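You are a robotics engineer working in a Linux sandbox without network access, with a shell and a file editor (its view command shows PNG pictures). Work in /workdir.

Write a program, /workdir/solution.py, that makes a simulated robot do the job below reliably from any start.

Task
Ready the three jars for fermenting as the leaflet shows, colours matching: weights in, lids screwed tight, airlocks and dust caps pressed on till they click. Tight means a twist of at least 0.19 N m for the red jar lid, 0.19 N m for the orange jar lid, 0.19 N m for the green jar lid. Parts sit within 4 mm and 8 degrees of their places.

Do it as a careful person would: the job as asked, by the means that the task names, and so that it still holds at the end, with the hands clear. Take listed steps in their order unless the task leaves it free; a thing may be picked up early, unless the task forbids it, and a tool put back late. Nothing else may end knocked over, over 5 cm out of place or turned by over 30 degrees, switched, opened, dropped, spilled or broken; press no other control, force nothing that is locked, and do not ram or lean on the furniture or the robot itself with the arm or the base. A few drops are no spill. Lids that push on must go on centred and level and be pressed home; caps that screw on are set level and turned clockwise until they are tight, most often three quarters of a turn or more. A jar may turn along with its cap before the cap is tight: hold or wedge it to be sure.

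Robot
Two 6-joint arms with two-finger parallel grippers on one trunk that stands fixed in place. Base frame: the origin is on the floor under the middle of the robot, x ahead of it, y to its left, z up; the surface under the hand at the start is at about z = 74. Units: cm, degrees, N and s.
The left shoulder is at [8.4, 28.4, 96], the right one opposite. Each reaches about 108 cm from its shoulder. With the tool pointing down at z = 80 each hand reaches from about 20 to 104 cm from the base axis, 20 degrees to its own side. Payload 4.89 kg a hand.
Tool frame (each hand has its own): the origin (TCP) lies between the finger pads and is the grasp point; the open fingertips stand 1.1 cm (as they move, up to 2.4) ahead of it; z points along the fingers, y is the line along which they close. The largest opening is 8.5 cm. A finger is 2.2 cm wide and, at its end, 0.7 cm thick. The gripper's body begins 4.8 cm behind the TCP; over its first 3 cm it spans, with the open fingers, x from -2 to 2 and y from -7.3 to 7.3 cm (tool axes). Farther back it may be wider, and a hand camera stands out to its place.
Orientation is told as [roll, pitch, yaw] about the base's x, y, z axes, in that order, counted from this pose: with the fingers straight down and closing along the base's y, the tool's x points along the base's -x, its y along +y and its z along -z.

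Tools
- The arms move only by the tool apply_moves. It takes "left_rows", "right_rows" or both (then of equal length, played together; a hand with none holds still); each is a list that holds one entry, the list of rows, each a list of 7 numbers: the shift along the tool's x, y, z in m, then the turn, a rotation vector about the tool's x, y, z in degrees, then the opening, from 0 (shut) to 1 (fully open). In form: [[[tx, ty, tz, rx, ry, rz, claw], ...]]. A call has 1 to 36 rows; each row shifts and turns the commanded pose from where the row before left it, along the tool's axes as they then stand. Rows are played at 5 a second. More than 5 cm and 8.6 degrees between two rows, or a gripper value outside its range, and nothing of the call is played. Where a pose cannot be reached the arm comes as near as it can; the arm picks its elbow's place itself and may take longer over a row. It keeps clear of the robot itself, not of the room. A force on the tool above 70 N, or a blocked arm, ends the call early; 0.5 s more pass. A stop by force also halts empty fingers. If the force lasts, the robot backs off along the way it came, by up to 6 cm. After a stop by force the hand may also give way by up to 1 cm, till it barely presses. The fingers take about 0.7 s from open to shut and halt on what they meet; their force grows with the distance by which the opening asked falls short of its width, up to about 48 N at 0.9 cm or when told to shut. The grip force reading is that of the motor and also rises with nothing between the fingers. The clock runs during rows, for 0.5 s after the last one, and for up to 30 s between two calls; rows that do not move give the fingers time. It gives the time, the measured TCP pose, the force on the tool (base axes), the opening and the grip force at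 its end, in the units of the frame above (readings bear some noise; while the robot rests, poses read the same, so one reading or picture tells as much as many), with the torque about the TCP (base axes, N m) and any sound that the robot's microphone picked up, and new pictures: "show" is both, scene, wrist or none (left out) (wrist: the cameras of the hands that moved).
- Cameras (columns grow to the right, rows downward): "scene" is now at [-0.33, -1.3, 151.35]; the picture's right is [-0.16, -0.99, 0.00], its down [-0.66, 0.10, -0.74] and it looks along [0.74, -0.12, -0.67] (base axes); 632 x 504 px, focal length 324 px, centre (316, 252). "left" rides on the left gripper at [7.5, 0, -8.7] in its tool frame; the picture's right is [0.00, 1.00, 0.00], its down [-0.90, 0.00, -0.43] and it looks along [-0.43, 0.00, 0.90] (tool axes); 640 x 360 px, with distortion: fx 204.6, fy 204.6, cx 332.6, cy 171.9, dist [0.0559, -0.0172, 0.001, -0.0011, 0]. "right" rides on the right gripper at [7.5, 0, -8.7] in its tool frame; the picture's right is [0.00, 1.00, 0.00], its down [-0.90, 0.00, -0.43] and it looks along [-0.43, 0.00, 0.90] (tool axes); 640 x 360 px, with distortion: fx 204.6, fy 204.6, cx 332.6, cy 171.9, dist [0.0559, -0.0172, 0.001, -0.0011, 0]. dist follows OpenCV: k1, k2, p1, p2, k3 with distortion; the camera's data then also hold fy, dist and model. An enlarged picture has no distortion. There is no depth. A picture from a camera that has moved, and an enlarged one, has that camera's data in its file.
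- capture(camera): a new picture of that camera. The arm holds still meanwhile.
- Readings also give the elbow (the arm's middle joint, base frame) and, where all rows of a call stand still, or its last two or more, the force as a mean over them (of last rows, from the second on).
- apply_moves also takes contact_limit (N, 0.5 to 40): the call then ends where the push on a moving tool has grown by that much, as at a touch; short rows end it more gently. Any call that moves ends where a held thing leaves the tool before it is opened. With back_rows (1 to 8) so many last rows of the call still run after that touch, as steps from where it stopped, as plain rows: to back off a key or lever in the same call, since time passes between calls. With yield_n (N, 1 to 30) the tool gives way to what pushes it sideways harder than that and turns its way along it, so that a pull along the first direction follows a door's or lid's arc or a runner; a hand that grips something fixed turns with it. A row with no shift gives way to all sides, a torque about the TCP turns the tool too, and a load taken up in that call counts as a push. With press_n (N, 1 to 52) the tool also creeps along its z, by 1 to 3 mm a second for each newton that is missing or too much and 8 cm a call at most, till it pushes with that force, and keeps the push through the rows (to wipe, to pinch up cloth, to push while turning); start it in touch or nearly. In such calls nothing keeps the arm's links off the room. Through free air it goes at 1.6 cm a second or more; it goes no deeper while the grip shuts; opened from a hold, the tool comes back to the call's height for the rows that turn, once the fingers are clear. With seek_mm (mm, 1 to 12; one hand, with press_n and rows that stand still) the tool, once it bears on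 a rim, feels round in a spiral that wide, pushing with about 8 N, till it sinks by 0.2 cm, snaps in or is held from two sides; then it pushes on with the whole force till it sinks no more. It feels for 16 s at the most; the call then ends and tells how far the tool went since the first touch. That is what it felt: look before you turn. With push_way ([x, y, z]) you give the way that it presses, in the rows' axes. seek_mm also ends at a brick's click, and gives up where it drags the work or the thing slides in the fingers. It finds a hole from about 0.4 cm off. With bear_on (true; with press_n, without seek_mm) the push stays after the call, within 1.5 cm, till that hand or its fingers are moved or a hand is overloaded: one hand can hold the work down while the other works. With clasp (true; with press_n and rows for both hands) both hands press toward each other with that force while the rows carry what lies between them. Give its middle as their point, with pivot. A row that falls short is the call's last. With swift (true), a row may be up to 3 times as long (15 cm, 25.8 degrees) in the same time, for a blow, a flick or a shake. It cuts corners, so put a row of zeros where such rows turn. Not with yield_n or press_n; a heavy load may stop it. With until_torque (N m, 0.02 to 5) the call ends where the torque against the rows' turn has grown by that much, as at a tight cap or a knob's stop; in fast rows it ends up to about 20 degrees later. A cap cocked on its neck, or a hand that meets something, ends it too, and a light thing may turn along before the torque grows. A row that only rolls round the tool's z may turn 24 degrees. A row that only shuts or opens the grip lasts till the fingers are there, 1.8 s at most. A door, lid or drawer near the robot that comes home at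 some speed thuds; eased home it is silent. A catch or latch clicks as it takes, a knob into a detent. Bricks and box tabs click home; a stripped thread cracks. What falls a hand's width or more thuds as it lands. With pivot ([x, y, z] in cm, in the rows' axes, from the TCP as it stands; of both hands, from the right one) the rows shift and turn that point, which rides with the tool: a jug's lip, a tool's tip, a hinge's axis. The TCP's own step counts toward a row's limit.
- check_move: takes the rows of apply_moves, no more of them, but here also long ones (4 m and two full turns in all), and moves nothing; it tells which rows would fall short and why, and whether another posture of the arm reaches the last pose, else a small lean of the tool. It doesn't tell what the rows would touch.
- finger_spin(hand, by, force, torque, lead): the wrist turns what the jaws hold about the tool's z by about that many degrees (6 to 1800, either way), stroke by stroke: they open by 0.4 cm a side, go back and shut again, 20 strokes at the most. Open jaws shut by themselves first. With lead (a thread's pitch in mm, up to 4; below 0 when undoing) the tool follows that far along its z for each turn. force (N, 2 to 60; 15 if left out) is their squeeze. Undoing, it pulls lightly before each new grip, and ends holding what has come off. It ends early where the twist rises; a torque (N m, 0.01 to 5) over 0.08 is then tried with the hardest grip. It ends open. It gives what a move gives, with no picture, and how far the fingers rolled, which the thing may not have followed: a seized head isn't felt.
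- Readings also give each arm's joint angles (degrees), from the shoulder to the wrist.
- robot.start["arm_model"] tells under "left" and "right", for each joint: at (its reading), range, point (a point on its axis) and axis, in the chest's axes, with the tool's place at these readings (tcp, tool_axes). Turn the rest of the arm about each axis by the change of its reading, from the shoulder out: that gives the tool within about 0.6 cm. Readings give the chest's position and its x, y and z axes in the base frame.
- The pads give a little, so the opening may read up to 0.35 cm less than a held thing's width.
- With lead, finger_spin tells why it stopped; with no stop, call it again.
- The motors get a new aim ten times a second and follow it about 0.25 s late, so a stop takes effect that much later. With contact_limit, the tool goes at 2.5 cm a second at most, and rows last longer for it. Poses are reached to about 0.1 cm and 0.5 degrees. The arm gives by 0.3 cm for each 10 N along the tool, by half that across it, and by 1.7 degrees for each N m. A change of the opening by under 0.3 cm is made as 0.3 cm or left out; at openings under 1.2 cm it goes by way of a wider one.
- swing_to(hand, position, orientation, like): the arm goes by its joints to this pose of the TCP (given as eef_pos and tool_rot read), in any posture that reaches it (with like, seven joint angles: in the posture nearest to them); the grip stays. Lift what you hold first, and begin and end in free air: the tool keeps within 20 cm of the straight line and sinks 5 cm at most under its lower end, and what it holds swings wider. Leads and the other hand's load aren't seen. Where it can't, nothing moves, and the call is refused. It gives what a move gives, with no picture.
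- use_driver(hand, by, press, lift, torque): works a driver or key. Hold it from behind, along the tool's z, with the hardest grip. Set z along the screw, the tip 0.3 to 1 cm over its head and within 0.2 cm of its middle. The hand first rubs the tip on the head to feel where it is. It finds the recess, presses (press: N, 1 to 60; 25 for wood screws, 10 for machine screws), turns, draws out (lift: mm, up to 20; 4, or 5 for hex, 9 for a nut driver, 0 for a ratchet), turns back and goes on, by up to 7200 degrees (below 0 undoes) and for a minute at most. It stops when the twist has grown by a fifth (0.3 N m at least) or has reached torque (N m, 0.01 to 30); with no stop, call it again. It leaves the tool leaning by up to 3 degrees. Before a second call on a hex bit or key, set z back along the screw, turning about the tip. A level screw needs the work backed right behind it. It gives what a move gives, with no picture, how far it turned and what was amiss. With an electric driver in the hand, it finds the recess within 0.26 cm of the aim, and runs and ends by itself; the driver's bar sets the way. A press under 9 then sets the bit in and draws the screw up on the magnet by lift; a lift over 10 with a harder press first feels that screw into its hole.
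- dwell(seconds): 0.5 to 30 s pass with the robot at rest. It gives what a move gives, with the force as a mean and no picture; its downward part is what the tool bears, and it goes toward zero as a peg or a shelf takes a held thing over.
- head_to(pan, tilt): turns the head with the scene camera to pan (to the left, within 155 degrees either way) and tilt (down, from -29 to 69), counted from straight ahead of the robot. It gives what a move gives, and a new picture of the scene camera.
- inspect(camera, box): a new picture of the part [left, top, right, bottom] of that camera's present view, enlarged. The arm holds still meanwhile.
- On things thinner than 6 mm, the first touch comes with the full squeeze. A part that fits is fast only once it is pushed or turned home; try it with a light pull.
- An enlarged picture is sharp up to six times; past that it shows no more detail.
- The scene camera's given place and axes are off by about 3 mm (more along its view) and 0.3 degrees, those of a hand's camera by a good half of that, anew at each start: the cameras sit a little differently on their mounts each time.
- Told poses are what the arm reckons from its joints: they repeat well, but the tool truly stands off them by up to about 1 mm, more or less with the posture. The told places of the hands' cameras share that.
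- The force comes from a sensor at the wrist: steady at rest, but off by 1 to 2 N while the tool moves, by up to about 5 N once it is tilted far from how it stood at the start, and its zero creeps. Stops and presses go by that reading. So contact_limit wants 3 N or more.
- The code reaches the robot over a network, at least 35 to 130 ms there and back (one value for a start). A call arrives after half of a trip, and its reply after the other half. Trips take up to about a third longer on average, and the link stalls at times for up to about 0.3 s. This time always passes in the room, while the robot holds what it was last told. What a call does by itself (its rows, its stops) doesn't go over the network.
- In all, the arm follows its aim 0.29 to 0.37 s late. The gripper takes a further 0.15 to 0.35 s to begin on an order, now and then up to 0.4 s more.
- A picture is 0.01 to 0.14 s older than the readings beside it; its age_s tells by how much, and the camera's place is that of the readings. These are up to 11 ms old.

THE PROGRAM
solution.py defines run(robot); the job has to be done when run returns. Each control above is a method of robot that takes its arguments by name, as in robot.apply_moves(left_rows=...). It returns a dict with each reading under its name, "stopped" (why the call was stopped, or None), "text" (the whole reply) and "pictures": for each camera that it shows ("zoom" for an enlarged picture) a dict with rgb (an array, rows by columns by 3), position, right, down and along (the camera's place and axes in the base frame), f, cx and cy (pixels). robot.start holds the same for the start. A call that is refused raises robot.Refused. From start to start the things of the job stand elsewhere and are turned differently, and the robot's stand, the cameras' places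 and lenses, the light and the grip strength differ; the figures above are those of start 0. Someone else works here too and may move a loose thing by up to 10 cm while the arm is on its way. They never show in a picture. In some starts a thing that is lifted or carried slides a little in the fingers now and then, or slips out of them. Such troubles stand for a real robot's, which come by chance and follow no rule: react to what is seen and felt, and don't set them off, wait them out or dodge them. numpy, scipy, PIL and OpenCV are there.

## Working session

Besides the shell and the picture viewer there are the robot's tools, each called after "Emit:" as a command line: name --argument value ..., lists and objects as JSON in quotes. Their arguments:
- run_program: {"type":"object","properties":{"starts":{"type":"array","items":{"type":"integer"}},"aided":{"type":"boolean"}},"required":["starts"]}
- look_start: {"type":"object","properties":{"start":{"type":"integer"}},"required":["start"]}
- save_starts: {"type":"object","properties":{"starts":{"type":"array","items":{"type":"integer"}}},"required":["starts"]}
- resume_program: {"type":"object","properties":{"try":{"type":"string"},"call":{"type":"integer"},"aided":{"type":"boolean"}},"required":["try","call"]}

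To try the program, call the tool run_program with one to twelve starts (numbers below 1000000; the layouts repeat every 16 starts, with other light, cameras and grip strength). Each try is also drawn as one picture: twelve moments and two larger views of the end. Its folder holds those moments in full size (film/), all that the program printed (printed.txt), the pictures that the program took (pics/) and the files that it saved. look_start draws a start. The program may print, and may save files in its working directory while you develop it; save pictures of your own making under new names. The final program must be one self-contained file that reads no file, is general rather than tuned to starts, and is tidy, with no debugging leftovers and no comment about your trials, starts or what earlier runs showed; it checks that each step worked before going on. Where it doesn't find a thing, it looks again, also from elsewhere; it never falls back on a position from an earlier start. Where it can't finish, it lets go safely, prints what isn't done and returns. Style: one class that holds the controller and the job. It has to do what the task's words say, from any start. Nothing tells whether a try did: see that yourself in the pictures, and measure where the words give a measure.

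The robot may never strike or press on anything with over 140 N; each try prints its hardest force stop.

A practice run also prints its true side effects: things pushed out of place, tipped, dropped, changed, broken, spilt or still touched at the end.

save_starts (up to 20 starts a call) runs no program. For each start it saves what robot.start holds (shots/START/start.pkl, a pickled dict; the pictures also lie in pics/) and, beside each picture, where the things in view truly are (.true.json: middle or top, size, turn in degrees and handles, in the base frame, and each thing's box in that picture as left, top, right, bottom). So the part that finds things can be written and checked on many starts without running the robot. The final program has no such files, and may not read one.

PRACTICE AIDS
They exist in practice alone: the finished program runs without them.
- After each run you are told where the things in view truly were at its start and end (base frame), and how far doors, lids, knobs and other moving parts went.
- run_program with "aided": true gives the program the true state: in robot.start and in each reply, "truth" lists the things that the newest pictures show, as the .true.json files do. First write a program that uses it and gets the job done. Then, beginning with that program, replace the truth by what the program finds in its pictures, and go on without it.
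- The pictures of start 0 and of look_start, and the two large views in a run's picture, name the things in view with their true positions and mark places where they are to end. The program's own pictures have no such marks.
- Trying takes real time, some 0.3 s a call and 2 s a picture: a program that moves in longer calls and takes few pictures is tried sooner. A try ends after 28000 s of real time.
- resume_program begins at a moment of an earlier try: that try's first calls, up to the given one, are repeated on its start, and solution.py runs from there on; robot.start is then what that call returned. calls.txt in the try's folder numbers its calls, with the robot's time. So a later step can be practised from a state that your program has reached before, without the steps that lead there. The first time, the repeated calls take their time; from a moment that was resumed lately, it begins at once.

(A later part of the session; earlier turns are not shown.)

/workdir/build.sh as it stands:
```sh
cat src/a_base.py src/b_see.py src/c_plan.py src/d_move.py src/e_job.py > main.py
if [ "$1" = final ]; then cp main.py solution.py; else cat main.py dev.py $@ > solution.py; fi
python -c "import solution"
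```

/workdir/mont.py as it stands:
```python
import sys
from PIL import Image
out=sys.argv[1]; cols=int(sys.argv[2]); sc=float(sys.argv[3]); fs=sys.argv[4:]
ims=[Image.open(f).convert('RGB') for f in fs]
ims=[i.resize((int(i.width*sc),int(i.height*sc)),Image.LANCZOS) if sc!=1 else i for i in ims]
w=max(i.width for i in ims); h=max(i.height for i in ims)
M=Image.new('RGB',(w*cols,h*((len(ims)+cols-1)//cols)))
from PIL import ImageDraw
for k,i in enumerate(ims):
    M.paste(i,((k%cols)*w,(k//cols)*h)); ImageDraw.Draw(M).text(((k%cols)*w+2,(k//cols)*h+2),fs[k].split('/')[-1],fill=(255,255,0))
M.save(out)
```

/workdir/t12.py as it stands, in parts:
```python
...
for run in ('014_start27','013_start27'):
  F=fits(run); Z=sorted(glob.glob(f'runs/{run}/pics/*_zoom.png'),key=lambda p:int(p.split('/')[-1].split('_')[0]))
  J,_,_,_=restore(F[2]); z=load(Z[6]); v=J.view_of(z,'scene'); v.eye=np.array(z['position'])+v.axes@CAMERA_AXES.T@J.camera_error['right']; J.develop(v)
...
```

```bash
cd /workdir && ./build.sh final && cp solution.py final_v5.py && md5sum solution.py && diff final_v4.py final_v5.py; awk 'length>112' solution.py | wc -l; ls runs | tail -3
```

```text
c973eb4b8073223ff6424e8609830ed0  solution.py
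77a78
> LEEWAY, LEEWAY_TURN = 4.55, 26.5  # cm and degrees that leave the holder in its place, with a margin
467c468
<         self.scene = self.table = self.load = None
---
>         self.scene = self.table = self.holder_home = self.load = None
1118,1121c1119,1123
<         parts that are in the way there."""
<         holder, best = self.holder, (np.inf, None, None)
<         shifts = np.array([(x, y, 0) for x in np.arange(-20, 6, 0.5) for y in np.arange(-15, 15.5, 0.5)])
<         for swing in (0, -6, 6, -12, 12, -19, 19, -26, 26, -45, 45):
---
>         parts that are in the way there. It lies beyond the leeway only if there is none within."""
>         holder, home, best = self.holder, self.holder_home, (np.inf, None, None)
>         radii = (*np.arange(0.25, LEEWAY, 0.25), *range(5, 21))
>         shifts = np.concatenate([circle(0, radius, 120)[0] for radius in radii])
>         for swing in np.unique(np.outer((-1, 1), (0, 6, 12, 16, 19, 23, 26, 45))):
1124,1125c1126,1130
<             tried = shifts[(self.stretch(pockets).max(1) < 88.8) & self.on_table(pockets, 9).all(1)]
<             costs = length(tried) + abs(swing) / 12 + 4 * (length(tried) > 4.5) + 4 * (abs(swing) > 26)
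---
>             stretch = self.stretch(pockets).max(1)
>             usable = (stretch < 89.15) & self.on_table(pockets, 9).all(1)
>             tried, turned = shifts[usable], abs(heading(rot[:, 0] @ home.rot))
>             costs = length(tried) + abs(swing) / 12 + 4 * np.maximum(stretch[usable] - 88.8, 0)
>             costs += 40 * ((length(holder.pos + tried - home.pos) > LEEWAY) | (turned > LEEWAY_TURN))
1375a1381
>         self.holder_home = copy_of(self.holder)
0
050_start217
050_start218
050_start219
```

Emit:
run_program --starts '[230,246,262,235,251,267,283,231,247,225,232,223]'

```text
start 230: the program ran to its end; ended at 800 s after 410 calls; force stops 0; side effects: none; picture: runs/051_start230/film.png
truly, at the start (base frame, cm): jar holder middle [91.6, -5.1, 75.4], turned -92.0 degrees; radish jar middle [94.7, 28.4, 79.2], turned -12.0 degrees; pickling weight middle [81.4, 20.3, 75.1], turned -7.0 degrees; carrot jar middle [94.0, 18.5, 79.2], turned -9.0 degrees; pickling weight middle [67.7, 38.0, 75.1], turned -167.0 degrees; bean jar middle [76.6, 12.7, 79.2], turned 144.0 degrees; pickling weight middle [73.0, 27.5, 75.1], turned 41.0 degrees; red jar lid middle [77.6, -10.7, 74.9], turned 152.0 degrees; red airlock middle [82.3, -35.5, 75.6], turned 95.0 degrees; red dust cap middle [86.3, 13.5, 74.7], turned 138.0 degrees; orange jar lid middle [74.2, -39.0, 74.9], turned -105.0 degrees; orange airlock middle [74.3, -50.9, 75.6], turned 156.0 degrees; orange dust cap middle [70.1, -1.5, 74.7], turned 96.0 degrees; green jar lid middle [83.5, -51.1, 74.9], turned 95.0 degrees; green airlock middle [96.9, -37.8, 75.6], turned 73.0 degrees; green dust cap middle [82.6, -1.5, 74.7], turned -90.0 degrees
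truly, at the end (base frame, cm): jar holder middle [87.3, -5.7, 75.4], turned -80.0 degrees; radish jar middle [86.0, 2.8, 80.0], turned 6.0 degrees; pickling weight middle [88.9, -13.9, 83.5], turned -89.0 degrees; carrot jar middle [87.4, -5.5, 80.0], turned -95.0 degrees; pickling weight middle [87.5, -5.4, 83.5], turned 35.0 degrees; bean jar middle [88.9, -13.9, 80.0], turned 64.0 degrees; pickling weight middle [86.0, 2.8, 83.5], turned 120.0 degrees; red jar lid middle [86.0, 2.8, 85.0], turned 133.0 degrees; red airlock middle [86.0, 2.8, 88.5], turned 180.0 degrees; red dust cap middle [86.0, 2.8, 91.7], turned -178.0 degrees; orange jar lid middle [87.4, -5.5, 85.0], turned 6.0 degrees; orange airlock middle [87.4, -5.5, 88.5], turned -171.0 degrees; orange dust cap middle [87.4, -5.5, 91.7], turned 97.0 degrees; green jar lid middle [88.9, -13.9, 85.0], turned -70.0 degrees; green airlock middle [88.9, -13.9, 88.5], turned -156.0 degrees; green dust cap middle [88.9, -13.9, 91.7], turned 153.0 degrees
Trying again: the first weight slipped out of the fingers.

start 246: the program ran to its end; ended at 752 s after 374 calls; force stops 0; side effects: none; picture: runs/051_start246/film.png
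truly, at the start (base frame, cm): jar holder middle [91.6, -5.1, 75.4], turned -92.0 degrees; radish jar middle [94.7, 28.4, 79.2], turned -12.0 degrees; pickling weight middle [81.4, 20.3, 75.1], turned -7.0 degrees; carrot jar middle [94.0, 18.5, 79.2], turned -9.0 degrees; pickling weight middle [67.7, 38.0, 75.1], turned -167.0 degrees; bean jar middle [76.6, 12.7, 79.2], turned 144.0 degrees; pickling weight middle [73.0, 27.5, 75.1], turned 41.0 degrees; red jar lid middle [77.6, -10.7, 74.9], turned 152.0 degrees; red airlock middle [82.3, -35.5, 75.6], turned 95.0 degrees; red dust cap middle [86.3, 13.5, 74.7], turned 138.0 degrees; orange jar lid middle [74.2, -39.0, 74.9], turned -105.0 degrees; orange airlock middle [74.3, -50.9, 75.6], turned 156.0 degrees; orange dust cap middle [70.1, -1.5, 74.7], turned 96.0 degrees; green jar lid middle [83.5, -51.1, 74.9], turned 95.0 degrees; green airlock middle [96.9, -37.8, 75.6], turned 73.0 degrees; green dust cap middle [82.6, -1.5, 74.7], turned -90.0 degrees
truly, at the end (base frame, cm): jar holder middle [87.3, -5.8, 75.4], turned -80.0 degrees; radish jar middle [86.0, 2.6, 80.0], turned -18.0 degrees; pickling weight middle [87.6, -5.7, 83.5], turned -151.0 degrees; carrot jar middle [87.4, -5.6, 80.0], turned -77.0 degrees; pickling weight middle [86.0, 2.7, 83.5], turned -112.0 degrees; bean jar middle [88.9, -14.0, 80.0], turned 89.0 degrees; pickling weight middle [89.0, -13.8, 83.5], turned -43.0 degrees; red jar lid middle [86.0, 2.6, 85.0], turned 107.0 degrees; red airlock middle [86.0, 2.6, 88.5], turned 179.0 degrees; red dust cap middle [86.0, 2.6, 91.7], turned -177.0 degrees; orange jar lid middle [87.4, -5.6, 85.0], turned 21.0 degrees; orange airlock middle [87.4, -5.6, 88.5], turned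 -170.0 degrees; orange dust cap middle [87.4, -5.6, 91.7], turned 96.0 degrees; green jar lid middle [88.9, -14.0, 85.0], turned -62.0 degrees; green airlock middle [88.9, -14.0, 88.5], turned -158.0 degrees; green dust cap middle [88.9, -14.0, 91.7], turned 165.0 degrees

start 262: the program ran to its end; ended at 762 s after 387 calls; force stops 0; side effects: none; picture: runs/051_start262/film.png
truly, at the start (base frame, cm): jar holder middle [91.6, -5.1, 75.4], turned -92.0 degrees; radish jar middle [94.7, 28.4, 79.2], turned -12.0 degrees; pickling weight middle [81.4, 20.3, 75.1], turned -7.0 degrees; carrot jar middle [94.0, 18.5, 79.2], turned -9.0 degrees; pickling weight middle [67.7, 38.0, 75.1], turned -167.0 degrees; bean jar middle [76.6, 12.7, 79.2], turned 144.0 degrees; pickling weight middle [73.0, 27.5, 75.1], turned 41.0 degrees; red jar lid middle [77.6, -10.7, 74.9], turned 152.0 degrees; red airlock middle [82.3, -35.5, 75.6], turned 95.0 degrees; red dust cap middle [86.3, 13.5, 74.7], turned 138.0 degrees; orange jar lid middle [74.2, -39.0, 74.9], turned -105.0 degrees; orange airlock middle [74.3, -50.9, 75.6], turned 156.0 degrees; orange dust cap middle [70.1, -1.5, 74.7], turned 96.0 degrees; green jar lid middle [83.5, -51.1, 74.9], turned 95.0 degrees; green airlock middle [96.9, -37.8, 75.6], turned 73.0 degrees; green dust cap middle [82.6, -1.5, 74.7], turned -90.0 degrees
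truly, at the end (base frame, cm): jar holder middle [87.2, -5.9, 75.4], turned -80.0 degrees; radish jar middle [85.9, 2.5, 80.0], turned 102.0 degrees; pickling weight middle [87.4, -5.7, 83.5], turned -157.0 degrees; carrot jar middle [87.4, -5.7, 80.0], turned -82.0 degrees; pickling weight middle [85.8, 2.4, 83.5], turned -96.0 degrees; bean jar middle [88.9, -14.1, 80.0], turned 62.0 degrees; pickling weight middle [88.9, -14.2, 83.5], turned -63.0 degrees; red jar lid middle [85.9, 2.5, 85.0], turned 123.0 degrees; red airlock middle [85.9, 2.5, 88.5], turned 180.0 degrees; red dust cap middle [85.9, 2.5, 91.7], turned -178.0 degrees; orange jar lid middle [87.4, -5.7, 85.0], turned 16.0 degrees; orange airlock middle [87.4, -5.8, 88.5], turned -167.0 degrees; orange dust cap middle [87.4, -5.8, 91.7], turned 96.0 degrees; green jar lid middle [88.9, -14.1, 85.0], turned -74.0 degrees; green airlock middle [88.9, -14.1, 88.5], turned -156.0 degrees; green dust cap middle [88.9, -14.1, 91.7], turned 164.0 degrees
Trying again: the first weight doesn't lie as the grasp was planned.

start 235: the program ran to its end; ended at 666 s after 338 calls; force stops 0; side effects: none; picture: runs/051_start235/film.png
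truly, at the start (base frame, cm): jar holder middle [89.7, -0.7, 75.4], turned -129.0 degrees; radish jar middle [66.7, 18.2, 79.2], turned -73.0 degrees; pickling weight middle [72.2, 7.1, 75.1], turned -92.0 degrees; carrot jar middle [74.8, 36.8, 79.2], turned -101.0 degrees; pickling weight middle [82.9, 24.2, 75.1], turned 2.0 degrees; bean jar middle [96.4, 26.1, 79.2], turned -108.0 degrees; pickling weight middle [94.3, 43.2, 75.1], turned 22.0 degrees; red jar lid middle [79.7, -27.9, 74.9], turned -114.0 degrees; red airlock middle [72.3, -44.5, 75.6], turned 75.0 degrees; red dust cap middle [80.9, 16.9, 74.7], turned -87.0 degrees; orange jar lid middle [103.4, -35.8, 74.9], turned -120.0 degrees; orange airlock middle [92.3, -32.2, 78.1], turned -85.0 degrees; orange dust cap middle [80.1, -40.9, 74.7], turned 157.0 degrees; green jar lid middle [72.0, -54.2, 74.9], turned 158.0 degrees; green dust cap middle [70.4, -19.9, 74.7], turned -39.0 degrees
truly, at the end (base frame, cm): jar holder middle [85.7, -2.1, 75.4], turned -103.0 degrees; radish jar middle [87.8, 6.3, 80.0], turned -19.0 degrees; pickling weight middle [83.9, -10.3, 83.5], turned -120.0 degrees; carrot jar middle [85.8, -2.0, 80.0], turned 142.0 degrees; pickling weight middle [88.0, 6.2, 83.5], turned 42.0 degrees; bean jar middle [83.9, -10.3, 80.0], turned -105.0 degrees; pickling weight middle [85.9, -1.9, 83.5], turned -81.0 degrees; red jar lid middle [87.8, 6.3, 85.0], turned -22.0 degrees; red airlock middle [87.8, 6.3, 88.5], turned 165.0 degrees; red dust cap middle [87.8, 6.3, 91.7], turned -87.0 degrees; orange jar lid middle [85.8, -2.0, 85.0], turned 144.0 degrees; orange airlock middle [85.8, -2.0, 88.5], turned -86.0 degrees; orange dust cap middle [85.8, -2.0, 91.7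], turned 157.0 degrees; green jar lid middle [83.9, -10.3, 85.0], turned -77.0 degrees; green airlock middle [83.9, -10.3, 88.5], turned 179.0 degrees; green dust cap middle [83.9, -10.3, 91.7], turned -40.0 degrees

start 251: the program ran to its end; ended at 693 s after 333 calls; force stops 0; side effects: none; picture: runs/051_start251/film.png
truly, at the start (base frame, cm): jar holder middle [89.7, -0.7, 75.4], turned -129.0 degrees; radish jar middle [66.7, 18.2, 79.2], turned -73.0 degrees; pickling weight middle [72.2, 7.1, 75.1], turned -92.0 degrees; carrot jar middle [74.8, 36.8, 79.2], turned -101.0 degrees; pickling weight middle [82.9, 24.2, 75.1], turned 2.0 degrees; bean jar middle [96.4, 26.1, 79.2], turned -108.0 degrees; pickling weight middle [94.3, 43.2, 75.1], turned 22.0 degrees; red jar lid middle [79.7, -27.9, 74.9], turned -114.0 degrees; red airlock middle [72.3, -44.5, 75.6], turned 75.0 degrees; red dust cap middle [80.9, 16.9, 74.7], turned -87.0 degrees; orange jar lid middle [103.4, -35.8, 74.9], turned -120.0 degrees; orange airlock middle [92.3, -32.2, 78.1], turned -85.0 degrees; orange dust cap middle [80.1, -40.9, 74.7], turned 157.0 degrees; green jar lid middle [72.0, -54.2, 74.9], turned 158.0 degrees; green airlock middle [91.1, -49.3, 75.6], turned 122.0 degrees; green dust cap middle [70.4, -19.9, 74.7], turned -39.0 degrees
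truly, at the end (base frame, cm): jar holder middle [85.6, -2.1, 75.4], turned -103.0 degrees; radish jar middle [87.7, 6.3, 80.0], turned -3.0 degrees; pickling weight middle [83.9, -10.3, 83.5], turned -115.0 degrees; carrot jar middle [85.8, -2.0, 80.0], turned 154.0 degrees; pickling weight middle [87.8, 6.3, 83.5], turned 57.0 degrees; bean jar middle [83.9, -10.3, 80.0], turned -102.0 degrees; pickling weight middle [86.0, -2.0, 83.5], turned -69.0 degrees; red jar lid middle [87.7, 6.3, 85.0], turned -9.0 degrees; red airlock middle [87.7, 6.3, 88.5], turned 165.0 degrees; red dust cap middle [87.7, 6.3, 91.7], turned -86.0 degrees; orange jar lid middle [85.8, -2.0, 85.0], turned 154.0 degrees; orange airlock middle [85.8, -2.0, 88.5], turned -86.0 degrees; orange dust cap middle [85.8, -2.0, 91.7], turned 156.0 degrees; green jar lid middle [83.9, -10.3, 85.0], turned -74.0 degrees; green airlock middle [83.9, -10.3, 88.5], turned -180.0 degrees; green dust cap middle [83.9, -10.3, 91.7], turned -39.0 degrees

start 267: the program ran to its end; ended at 751 s after 367 calls; force stops 0; side effects: none; picture: runs/051_start267/film.png
truly, at the start (base frame, cm): jar holder middle [89.7, -0.7, 75.4], turned -129.0 degrees; radish jar middle [66.7, 18.2, 79.2], turned -73.0 degrees; pickling weight middle [72.2, 7.1, 75.1], turned -92.0 degrees; carrot jar middle [74.8, 36.8, 79.2], turned -101.0 degrees; pickling weight middle [82.9, 24.2, 75.1], turned 2.0 degrees; bean jar middle [96.4, 26.1, 79.2], turned -108.0 degrees; pickling weight middle [94.3, 43.2, 75.1], turned 22.0 degrees; red jar lid middle [79.7, -27.9, 74.9], turned -114.0 degrees; red airlock middle [72.3, -44.5, 75.6], turned 75.0 degrees; red dust cap middle [80.9, 16.9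, 74.7], turned -87.0 degrees; orange jar lid middle [103.4, -35.8, 74.9], turned -120.0 degrees; orange airlock middle [92.3, -32.2, 78.1], turned -85.0 degrees; orange dust cap middle [80.1, -40.9, 74.7], turned 157.0 degrees; green jar lid middle [72.0, -54.2, 74.9], turned 158.0 degrees; green airlock middle [91.1, -49.3, 75.6], turned 122.0 degrees; green dust cap middle [70.4, -19.9, 74.7], turned -39.0 degrees
truly, at the end (base frame, cm): jar holder middle [85.6, -2.1, 75.4], turned -103.0 degrees; radish jar middle [87.7, 6.3, 80.0], turned -21.0 degrees; pickling weight middle [83.7, -10.2, 83.5], turned -118.0 degrees; carrot jar middle [85.8, -1.9, 80.0], turned -131.0 degrees; pickling weight middle [87.8, 6.3, 83.5], turned 40.0 degrees; bean jar middle [83.7, -10.2, 80.0], turned -105.0 degrees; pickling weight middle [85.9, -1.9, 83.5], turned -84.0 degrees; red jar lid middle [87.7, 6.3, 85.0], turned -28.0 degrees; red airlock middle [87.7, 6.3, 88.5], turned 163.0 degrees; red dust cap middle [87.7, 6.3, 91.7], turned -87.0 degrees; orange jar lid middle [85.8, -1.9, 85.0], turned 135.0 degrees; orange airlock middle [85.8, -1.9, 88.5], turned -85.0 degrees; orange dust cap middle [85.8, -1.9, 91.7], turned 157.0 degrees; green jar lid middle [83.7, -10.2, 85.0], turned 41.0 degrees; green airlock middle [83.7, -10.2, 88.5], turned -180.0 degrees; green dust cap middle [83.7, -10.2, 91.7], turned -39.0 degrees
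Trying again: the red jar doesn't lie as the grasp was planned.

start 283: the program ran to its end; ended at 713 s after 363 calls; force stops 0; side effects: none; picture: runs/051_start283/film.png
truly, at the start (base frame, cm): jar holder middle [89.7, -0.7, 75.4], turned -129.0 degrees; radish jar middle [66.7, 18.2, 79.2], turned -73.0 degrees; pickling weight middle [72.2, 7.1, 75.1], turned -92.0 degrees; carrot jar middle [74.8, 36.8, 79.2], turned -101.0 degrees; pickling weight middle [82.9, 24.2, 75.1], turned 2.0 degrees; bean jar middle [96.4, 26.1, 79.2], turned -108.0 degrees; pickling weight middle [94.3, 43.2, 75.1], turned 22.0 degrees; red jar lid middle [79.7, -27.9, 74.9], turned -114.0 degrees; red airlock middle [72.3, -44.5, 75.6], turned 75.0 degrees; red dust cap middle [80.9, 16.9, 74.7], turned -87.0 degrees; orange jar lid middle [103.4, -35.8, 74.9], turned -120.0 degrees; orange airlock middle [92.3, -32.2, 78.1], turned -85.0 degrees; orange dust cap middle [80.1, -40.9, 74.7], turned 157.0 degrees; green jar lid middle [72.0, -54.2, 74.9], turned 158.0 degrees; green airlock middle [91.1, -49.3, 75.6], turned 122.0 degrees; green dust cap middle [70.4, -19.9, 74.7], turned -39.0 degrees
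truly, at the end (base frame, cm): jar holder middle [85.6, -1.8, 75.4], turned -103.0 degrees; radish jar middle [87.7, 6.6, 80.0], turned -20.0 degrees; pickling weight middle [83.8, -10.0, 83.5], turned -107.0 degrees; carrot jar middle [85.8, -1.7, 80.0], turned 142.0 degrees; pickling weight middle [87.7, 6.6, 83.5], turned 71.0 degrees; bean jar middle [83.8, -10.0, 80.0], turned -33.0 degrees; pickling weight middle [85.7, -1.6, 83.5], turned -81.0 degrees; red jar lid middle [87.7, 6.6, 85.0], turned -14.0 degrees; red airlock middle [87.7, 6.6, 88.5], turned 166.0 degrees; red dust cap middle [87.7, 6.6, 91.7], turned -87.0 degrees; orange jar lid middle [85.8, -1.7, 85.0], turned 138.0 degrees; orange airlock middle [85.8, -1.7, 88.5], turned -85.0 degrees; orange dust cap middle [85.8, -1.7, 91.7], turned 157.0 degrees; green jar lid middle [83.8, -10.0, 85.0], turned 55.0 degrees; green airlock middle [83.8, -10.0, 88.5], turned -180.0 degrees; green dust cap middle [83.8, -10.0, 91.7], turned -38.0 degrees

start 231: the program ran to its end; ended at 725 s after 348 calls; force stops 0; side effects: none; picture: runs/051_start231/film.png
truly, at the start (base frame, cm): jar holder middle [90.2, -7.0, 75.4], turned 89.0 degrees; radish jar middle [87.1, 44.3, 79.2], turned 86.0 degrees; pickling weight middle [79.4, -8.9, 75.1], turned -88.0 degrees; carrot jar middle [76.7, 22.7, 79.2], turned 179.0 degrees; pickling weight middle [77.3, -1.5, 75.1], turned 7.0 degrees; bean jar middle [73.5, 13.7, 79.2], turned -136.0 degrees; pickling weight middle [77.3, 4.8, 75.1], turned 6.0 degrees; red jar lid middle [70.3, -47.4, 74.9], turned 32.0 degrees; red airlock middle [96.0, -27.0, 75.6], turned 79.0 degrees; red dust cap middle [69.2, -26.3, 74.7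], turned -29.0 degrees; orange jar lid middle [78.3, -25.5, 74.9], turned 143.0 degrees; orange airlock middle [82.9, -48.9, 75.6], turned 93.0 degrees; orange dust cap middle [69.5, -8.8, 74.7], turned -145.0 degrees; green jar lid middle [101.4, -42.7, 74.9], turned 82.0 degrees; green airlock middle [69.2, -34.4, 75.6], turned -172.0 degrees; green dust cap middle [86.4, 17.6, 74.7], turned -121.0 degrees
truly, at the end (base frame, cm): jar holder middle [87.4, -6.1, 75.4], turned 101.0 degrees; radish jar middle [89.2, -14.5, 80.0], turned 3.0 degrees; pickling weight middle [89.1, -14.6, 83.5], turned -172.0 degrees; carrot jar middle [87.5, -5.9, 80.0], turned 76.0 degrees; pickling weight middle [85.9, 2.4, 83.5], turned 33.0 degrees; bean jar middle [85.9, 2.4, 80.0], turned -109.0 degrees; pickling weight middle [87.6, -5.9, 83.5], turned -158.0 degrees; red jar lid middle [89.2, -14.5, 85.0], turned -136.0 degrees; red airlock middle [89.2, -14.5, 88.5], turned -156.0 degrees; red dust cap middle [89.2, -14.5, 91.7], turned -133.0 degrees; orange jar lid middle [87.5, -5.9, 85.0], turned -168.0 degrees; orange airlock middle [87.5, -5.9, 88.5], turned -166.0 degrees; orange dust cap middle [87.5, -5.9, 91.7], turned -145.0 degrees; green jar lid middle [85.9, 2.4, 85.0], turned 51.0 degrees; green airlock middle [85.9, 2.4, 88.5], turned 171.0 degrees; green dust cap middle [85.9, 2.4, 91.7], turned -121.0 degrees

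start 247: the program ran to its end; ended at 752 s after 381 calls; force stops 0; side effects: none; picture: runs/051_start247/film.png
truly, at the start (base frame, cm): jar holder middle [90.2, -7.0, 75.4], turned 89.0 degrees; radish jar middle [87.1, 44.3, 79.2], turned 86.0 degrees; pickling weight middle [79.4, -8.9, 75.1], turned -88.0 degrees; carrot jar middle [76.7, 22.7, 79.2], turned 179.0 degrees; pickling weight middle [77.3, -1.5, 75.1], turned 7.0 degrees; bean jar middle [73.5, 13.7, 79.2], turned -136.0 degrees; pickling weight middle [77.3, 4.8, 75.1], turned 6.0 degrees; red jar lid middle [70.3, -47.4, 74.9], turned 32.0 degrees; red airlock middle [96.0, -27.0, 75.6], turned 79.0 degrees; red dust cap middle [69.2, -26.3, 74.7], turned -29.0 degrees; orange jar lid middle [78.3, -25.5, 74.9], turned 143.0 degrees; orange airlock middle [82.9, -48.9, 75.6], turned 93.0 degrees; orange dust cap middle [69.5, -8.8, 74.7], turned -145.0 degrees; green jar lid middle [101.4, -42.7, 74.9], turned 82.0 degrees; green airlock middle [69.2, -34.4, 75.6], turned -172.0 degrees; green dust cap middle [86.4, 17.6, 74.7], turned -121.0 degrees
truly, at the end (base frame, cm): jar holder middle [87.4, -6.1, 75.4], turned 101.0 degrees; radish jar middle [89.2, -14.3, 80.0], turned -57.0 degrees; pickling weight middle [89.2, -14.3, 83.5], turned 144.0 degrees; carrot jar middle [87.5, -5.9, 80.0], turned 118.0 degrees; pickling weight middle [87.4, -5.8, 83.5], turned -130.0 degrees; bean jar middle [86.0, 2.3, 80.0], turned -107.0 degrees; pickling weight middle [86.1, 2.4, 83.5], turned 35.0 degrees; red jar lid middle [89.2, -14.3, 85.0], turned 161.0 degrees; red airlock middle [89.2, -14.3, 88.5], turned -173.0 degrees; red dust cap middle [89.2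, -14.3, 91.7], turned -132.0 degrees; orange jar lid middle [87.5, -5.9, 85.0], turned -168.0 degrees; orange airlock middle [87.5, -5.9, 88.5], turned -169.0 degrees; orange dust cap middle [87.5, -5.9, 91.7], turned -145.0 degrees; green jar lid middle [86.0, 2.3, 85.0], turned 37.0 degrees; green airlock middle [86.0, 2.3, 88.5], turned -180.0 degrees; green dust cap middle [85.9, 2.3, 91.7], turned -121.0 degrees
Trying again: the green jar slipped out of the fingers.
Trying again: the green jar slid down to its neck and was set back.

start 225: the program ran to its end; ended at 698 s after 364 calls; force stops 0; side effects: none; picture: runs/051_start225/film.png
truly, at the start (base frame, cm): jar holder middle [86.8, -10.7, 75.4], turned -92.0 degrees; radish jar middle [74.9, 28.3, 79.2], turned -21.0 degrees; pickling weight middle [80.8, 11.6, 75.1], turned 167.0 degrees; carrot jar middle [84.2, 41.2, 79.2], turned 0.0 degrees; pickling weight middle [98.1, -1.8, 75.1], turned 79.0 degrees; bean jar middle [75.5, -9.7, 79.2], turned -163.0 degrees; pickling weight middle [98.2, 6.0, 75.1], turned -2.0 degrees; red jar lid middle [98.5, -39.7, 74.9], turned -157.0 degrees; red airlock middle [73.8, -33.0, 75.6], turned -70.0 degrees; red dust cap middle [71.6, -1.2, 74.7], turned -143.0 degrees; orange jar lid middle [99.2, -11.6, 74.9], turned -67.0 degrees; orange airlock middle [82.3, -54.2, 75.6], turned -179.0 degrees; orange dust cap middle [82.8, -37.1, 74.7], turned 63.0 degrees; green jar lid middle [68.2, -21.5, 74.9], turned -41.0 degrees; green airlock middle [75.5, -56.8, 75.6], turned -73.0 degrees; green dust cap middle [78.4, 1.4, 74.7], turned -169.0 degrees
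truly, at the end (base frame, cm): jar holder middle [85.6, -11.3, 75.4], turned -92.0 degrees; radish jar middle [86.1, -2.6, 80.0], turned -31.0 degrees; pickling weight middle [85.5, -19.6, 83.5], turned 156.0 degrees; carrot jar middle [85.8, -11.1, 80.0], turned -108.0 degrees; pickling weight middle [86.2, -2.7, 83.5], turned -6.0 degrees; bean jar middle [85.5, -19.6, 80.0], turned -174.0 degrees; pickling weight middle [85.9, -11.1, 83.5], turned -4.0 degrees; red jar lid middle [86.1, -2.6, 85.0], turned 145.0 degrees; red airlock middle [86.1, -2.6, 88.5], turned 180.0 degrees; red dust cap middle [86.1, -2.6, 91.7], turned -143.0 degrees; orange jar lid middle [85.8, -11.1, 85.0], turned -174.0 degrees; orange airlock middle [85.8, -11.1, 88.5], turned 180.0 degrees; orange dust cap middle [85.8, -11.1, 91.7], turned 3.0 degrees; green jar lid middle [85.5, -19.6, 85.0], turned 177.0 degrees; green airlock middle [85.5, -19.6, 88.5], turned -180.0 degrees; green dust cap middle [85.5, -19.6, 91.7], turned 176.0 degrees

start 232: the program ran to its end; ended at 751 s after 365 calls; force stops 0; side effects: none; picture: runs/051_start232/film.png
truly, at the start (base frame, cm): jar holder middle [86.9, -3.3, 75.4], turned -88.0 degrees; radish jar middle [77.1, 2.7, 79.2], turned 2.0 degrees; pickling weight middle [88.7, 19.7, 75.1], turned -46.0 degrees; carrot jar middle [94.5, 43.0, 79.2], turned -33.0 degrees; pickling weight middle [98.4, 8.1, 75.1], turned 57.0 degrees; bean jar middle [76.3, 11.3, 79.2], turned 149.0 degrees; pickling weight middle [78.0, 32.0, 75.1], turned 21.0 degrees; red jar lid middle [91.1, -50.2, 74.9], turned -70.0 degrees; red airlock middle [97.2, -4.9, 75.6], turned 110.0 degrees; red dust cap middle [66.0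, -18.3, 74.7], turned -60.0 degrees; orange jar lid middle [78.4, -27.2, 74.9], turned 51.0 degrees; orange airlock middle [99.2, -32.5, 75.6], turned 126.0 degrees; orange dust cap middle [66.7, -28.8, 74.7], turned -17.0 degrees; green jar lid middle [98.0, -19.9, 74.9], turned -117.0 degrees; green airlock middle [77.4, -16.1, 75.6], turned 67.0 degrees; green dust cap middle [69.2, -0.3, 74.7], turned 73.0 degrees
truly, at the end (base frame, cm): jar holder middle [86.9, -5.6, 75.4], turned -82.0 degrees; radish jar middle [85.9, 3.0, 80.0], turned 130.0 degrees; pickling weight middle [88.1, -13.9, 83.5], turned -110.0 degrees; carrot jar middle [87.0, -5.4, 80.0], turned -107.0 degrees; pickling weight middle [87.1, -5.4, 83.5], turned -61.0 degrees; bean jar middle [88.1, -13.8, 80.0], turned 101.0 degrees; pickling weight middle [86.0, 3.1, 83.5], turned 102.0 degrees; red jar lid middle [85.9, 3.0, 85.0], turned -151.0 degrees; red airlock middle [85.9, 3.0, 88.5], turned -171.0 degrees; red dust cap middle [85.9, 3.0, 91.7], turned -60.0 degrees; orange jar lid middle [87.0, -5.4, 85.0], turned -91.0 degrees; orange airlock middle [87.0, -5.4, 88.5], turned -180.0 degrees; orange dust cap middle [87.0, -5.4, 91.7], turned -18.0 degrees; green jar lid middle [88.1, -13.8, 85.0], turned 76.0 degrees; green airlock middle [88.1, -13.8, 88.5], turned -171.0 degrees; green dust cap middle [88.1, -13.8, 91.7], turned -17.0 degrees
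Trying again: the holder has moved.

start 223: the program ran to its end; ended at 712 s after 342 calls; force stops 0; side effects: none; picture: runs/051_start223/film.png
truly, at the start (base frame, cm): jar holder middle [87.0, 5.0, 75.4], turned -90.0 degrees; radish jar middle [82.5, 24.4, 79.2], turned 129.0 degrees; pickling weight middle [68.2, 33.2, 75.1], turned 17.0 degrees; carrot jar middle [92.7, 33.8, 79.2], turned -39.0 degrees; pickling weight middle [71.8, 13.1, 75.1], turned -44.0 degrees; bean jar middle [96.3, 17.6, 79.2], turned -180.0 degrees; pickling weight middle [75.4, 34.1, 75.1], turned 146.0 degrees; red jar lid middle [78.0, -27.9, 74.9], turned -27.0 degrees; red airlock middle [72.7, -15.2, 75.6], turned -124.0 degrees; red dust cap middle [71.2, 21.3, 74.7], turned 2.0 degrees; orange jar lid middle [78.0, -0.4, 74.9], turned -174.0 degrees; orange airlock middle [95.5, -5.9, 75.6], turned -57.0 degrees; orange dust cap middle [72.0, -36.2, 74.7], turned -141.0 degrees; green jar lid middle [68.0, -24.3, 74.9], turned 14.0 degrees; green airlock middle [79.0, -40.1, 75.6], turned -87.0 degrees; green dust cap middle [69.1, 0.7, 74.7], turned -3.0 degrees
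truly, at the end (base frame, cm): jar holder middle [86.2, 3.3, 75.4], turned -85.0 degrees; radish jar middle [85.7, 11.7, 80.0], turned 103.0 degrees; pickling weight middle [85.7, 11.6, 83.5], turned -10.0 degrees; carrot jar middle [86.4, 3.2, 80.0], turned 176.0 degrees; pickling weight middle [87.1, -5.1, 83.5], turned -155.0 degrees; bean jar middle [87.1, -5.1, 80.0], turned 99.0 degrees; pickling weight middle [86.5, 3.2, 83.5], turned -88.0 degrees; red jar lid middle [85.7, 11.7, 85.0], turned 83.0 degrees; red airlock middle [85.7, 11.7, 88.5], turned 180.0 degrees; red dust cap middle [85.7, 11.7, 91.7], turned 61.0 degrees; orange jar lid middle [86.4, 3.2, 85.0], turned 166.0 degrees; orange airlock middle [86.4, 3.2, 88.5], turned 158.0 degrees; orange dust cap middle [86.4, 3.2, 91.7], turned 99.0 degrees; green jar lid middle [87.1, -5.1, 85.0], turned 160.0 degrees; green airlock middle [87.1, -5.1, 88.5], turned 180.0 degrees; green dust cap middle [87.1, -5.1, 91.7], turned -3.0 degrees
Trying again: the holder has moved.
```

```bash
cd /workdir; python mont.py m1.png 5 0.43 $(ls runs/051_start232/pics/*zoom.png | sed -n '4p;6,14p') $(ls runs/051_start223/pics/*zoom.png | sed -n '4p;6,19p'); sed -n 8,26p runs/051_start232/calls.txt | tr '\n' ';'; for s in 230 247; do echo; ls runs/051_start$s/pics/*.png | xargs -n1 basename | sed 's/_zoom.png//' | tr '\n' ' '; done
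```

```text
8 7.4 s inspect;9 14.9 s apply_moves;10 15.1 s inspect;11 22.7 s apply_moves;12 22.8 s inspect;13 29.2 s apply_moves;14 29.4 s inspect;15 29.5 s inspect;16 29.6 s inspect;17 38.1 s apply_moves;18 38.2 s inspect;19 41.1 s apply_moves;20 43.2 s apply_moves;21 44.3 s apply_moves;22 46.8 s apply_moves;23 49.4 s apply_moves;24 51.3 s apply_moves;25 52.8 s apply_moves;26 52.9 s inspect;
000_left.png 000_right.png 000_scene.png 001 003 006_scene.png 007 008 009 012 016 019 023 028 031 038 046 056 059 062 068 074 078 082 088 094 096 100 105 111 113 116 122 123 124 127 129 132 137 145 147 150 155 163 166 171 177 181 184 188 195 199 202 206 214 216 219 225 230 248 251 255 259 264 282 285 288 293 298 315 317 321 326 336 344 346 349 353 364 366 369 373 376 386 388 391 395 402 420 424 427 431 438 441 444 450 459 
000_left.png 000_right.png 000_scene.png 001 003 006_scene.png 007 008 009 012 017 027 031 035 042 043 044 046 051 054 060 066 070 074 083 084 085 087 091 097 103 105 108 114 120 124 127 132 139 143 146 151 158 162 165 170 176 179 182 187 193 219 221 224 229 234 253 255 258 263 269 274 293 296 299 304 313 315 319 323 332 334 338 342 348 351 355 366 368 371 376 386 388 391 395 401 409 412 415 419 429 
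```

View /workdir/m1.png

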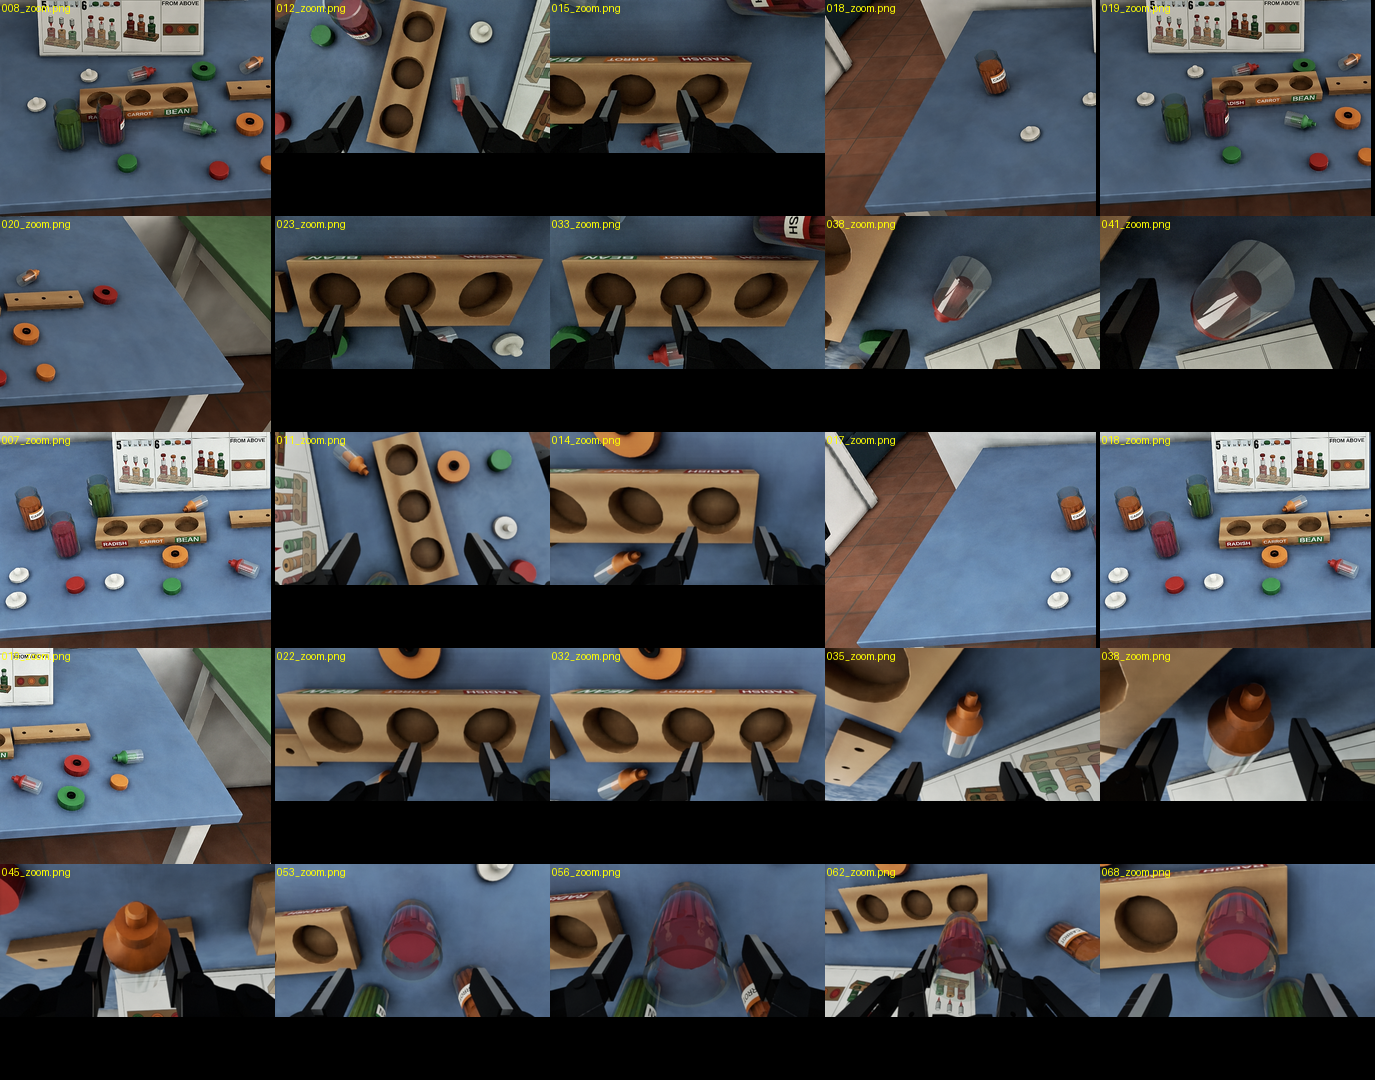

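```bash
cd /workdir && a=runs/051_start230/pics; b=runs/051_start247/pics; python mont.py m2.png 6 0.36 $a/{113,116,122,123,127,129,132,137,145,147,150,155}_zoom.png $b/{031,035,042,043,046,051,054,060,066,070,074,083,084,087,091,097,103,105}_zoom.png; md5sum solution.py final_v5.py
```

```text
c973eb4b8073223ff6424e8609830ed0  solution.py
c973eb4b8073223ff6424e8609830ed0  final_v5.py
```

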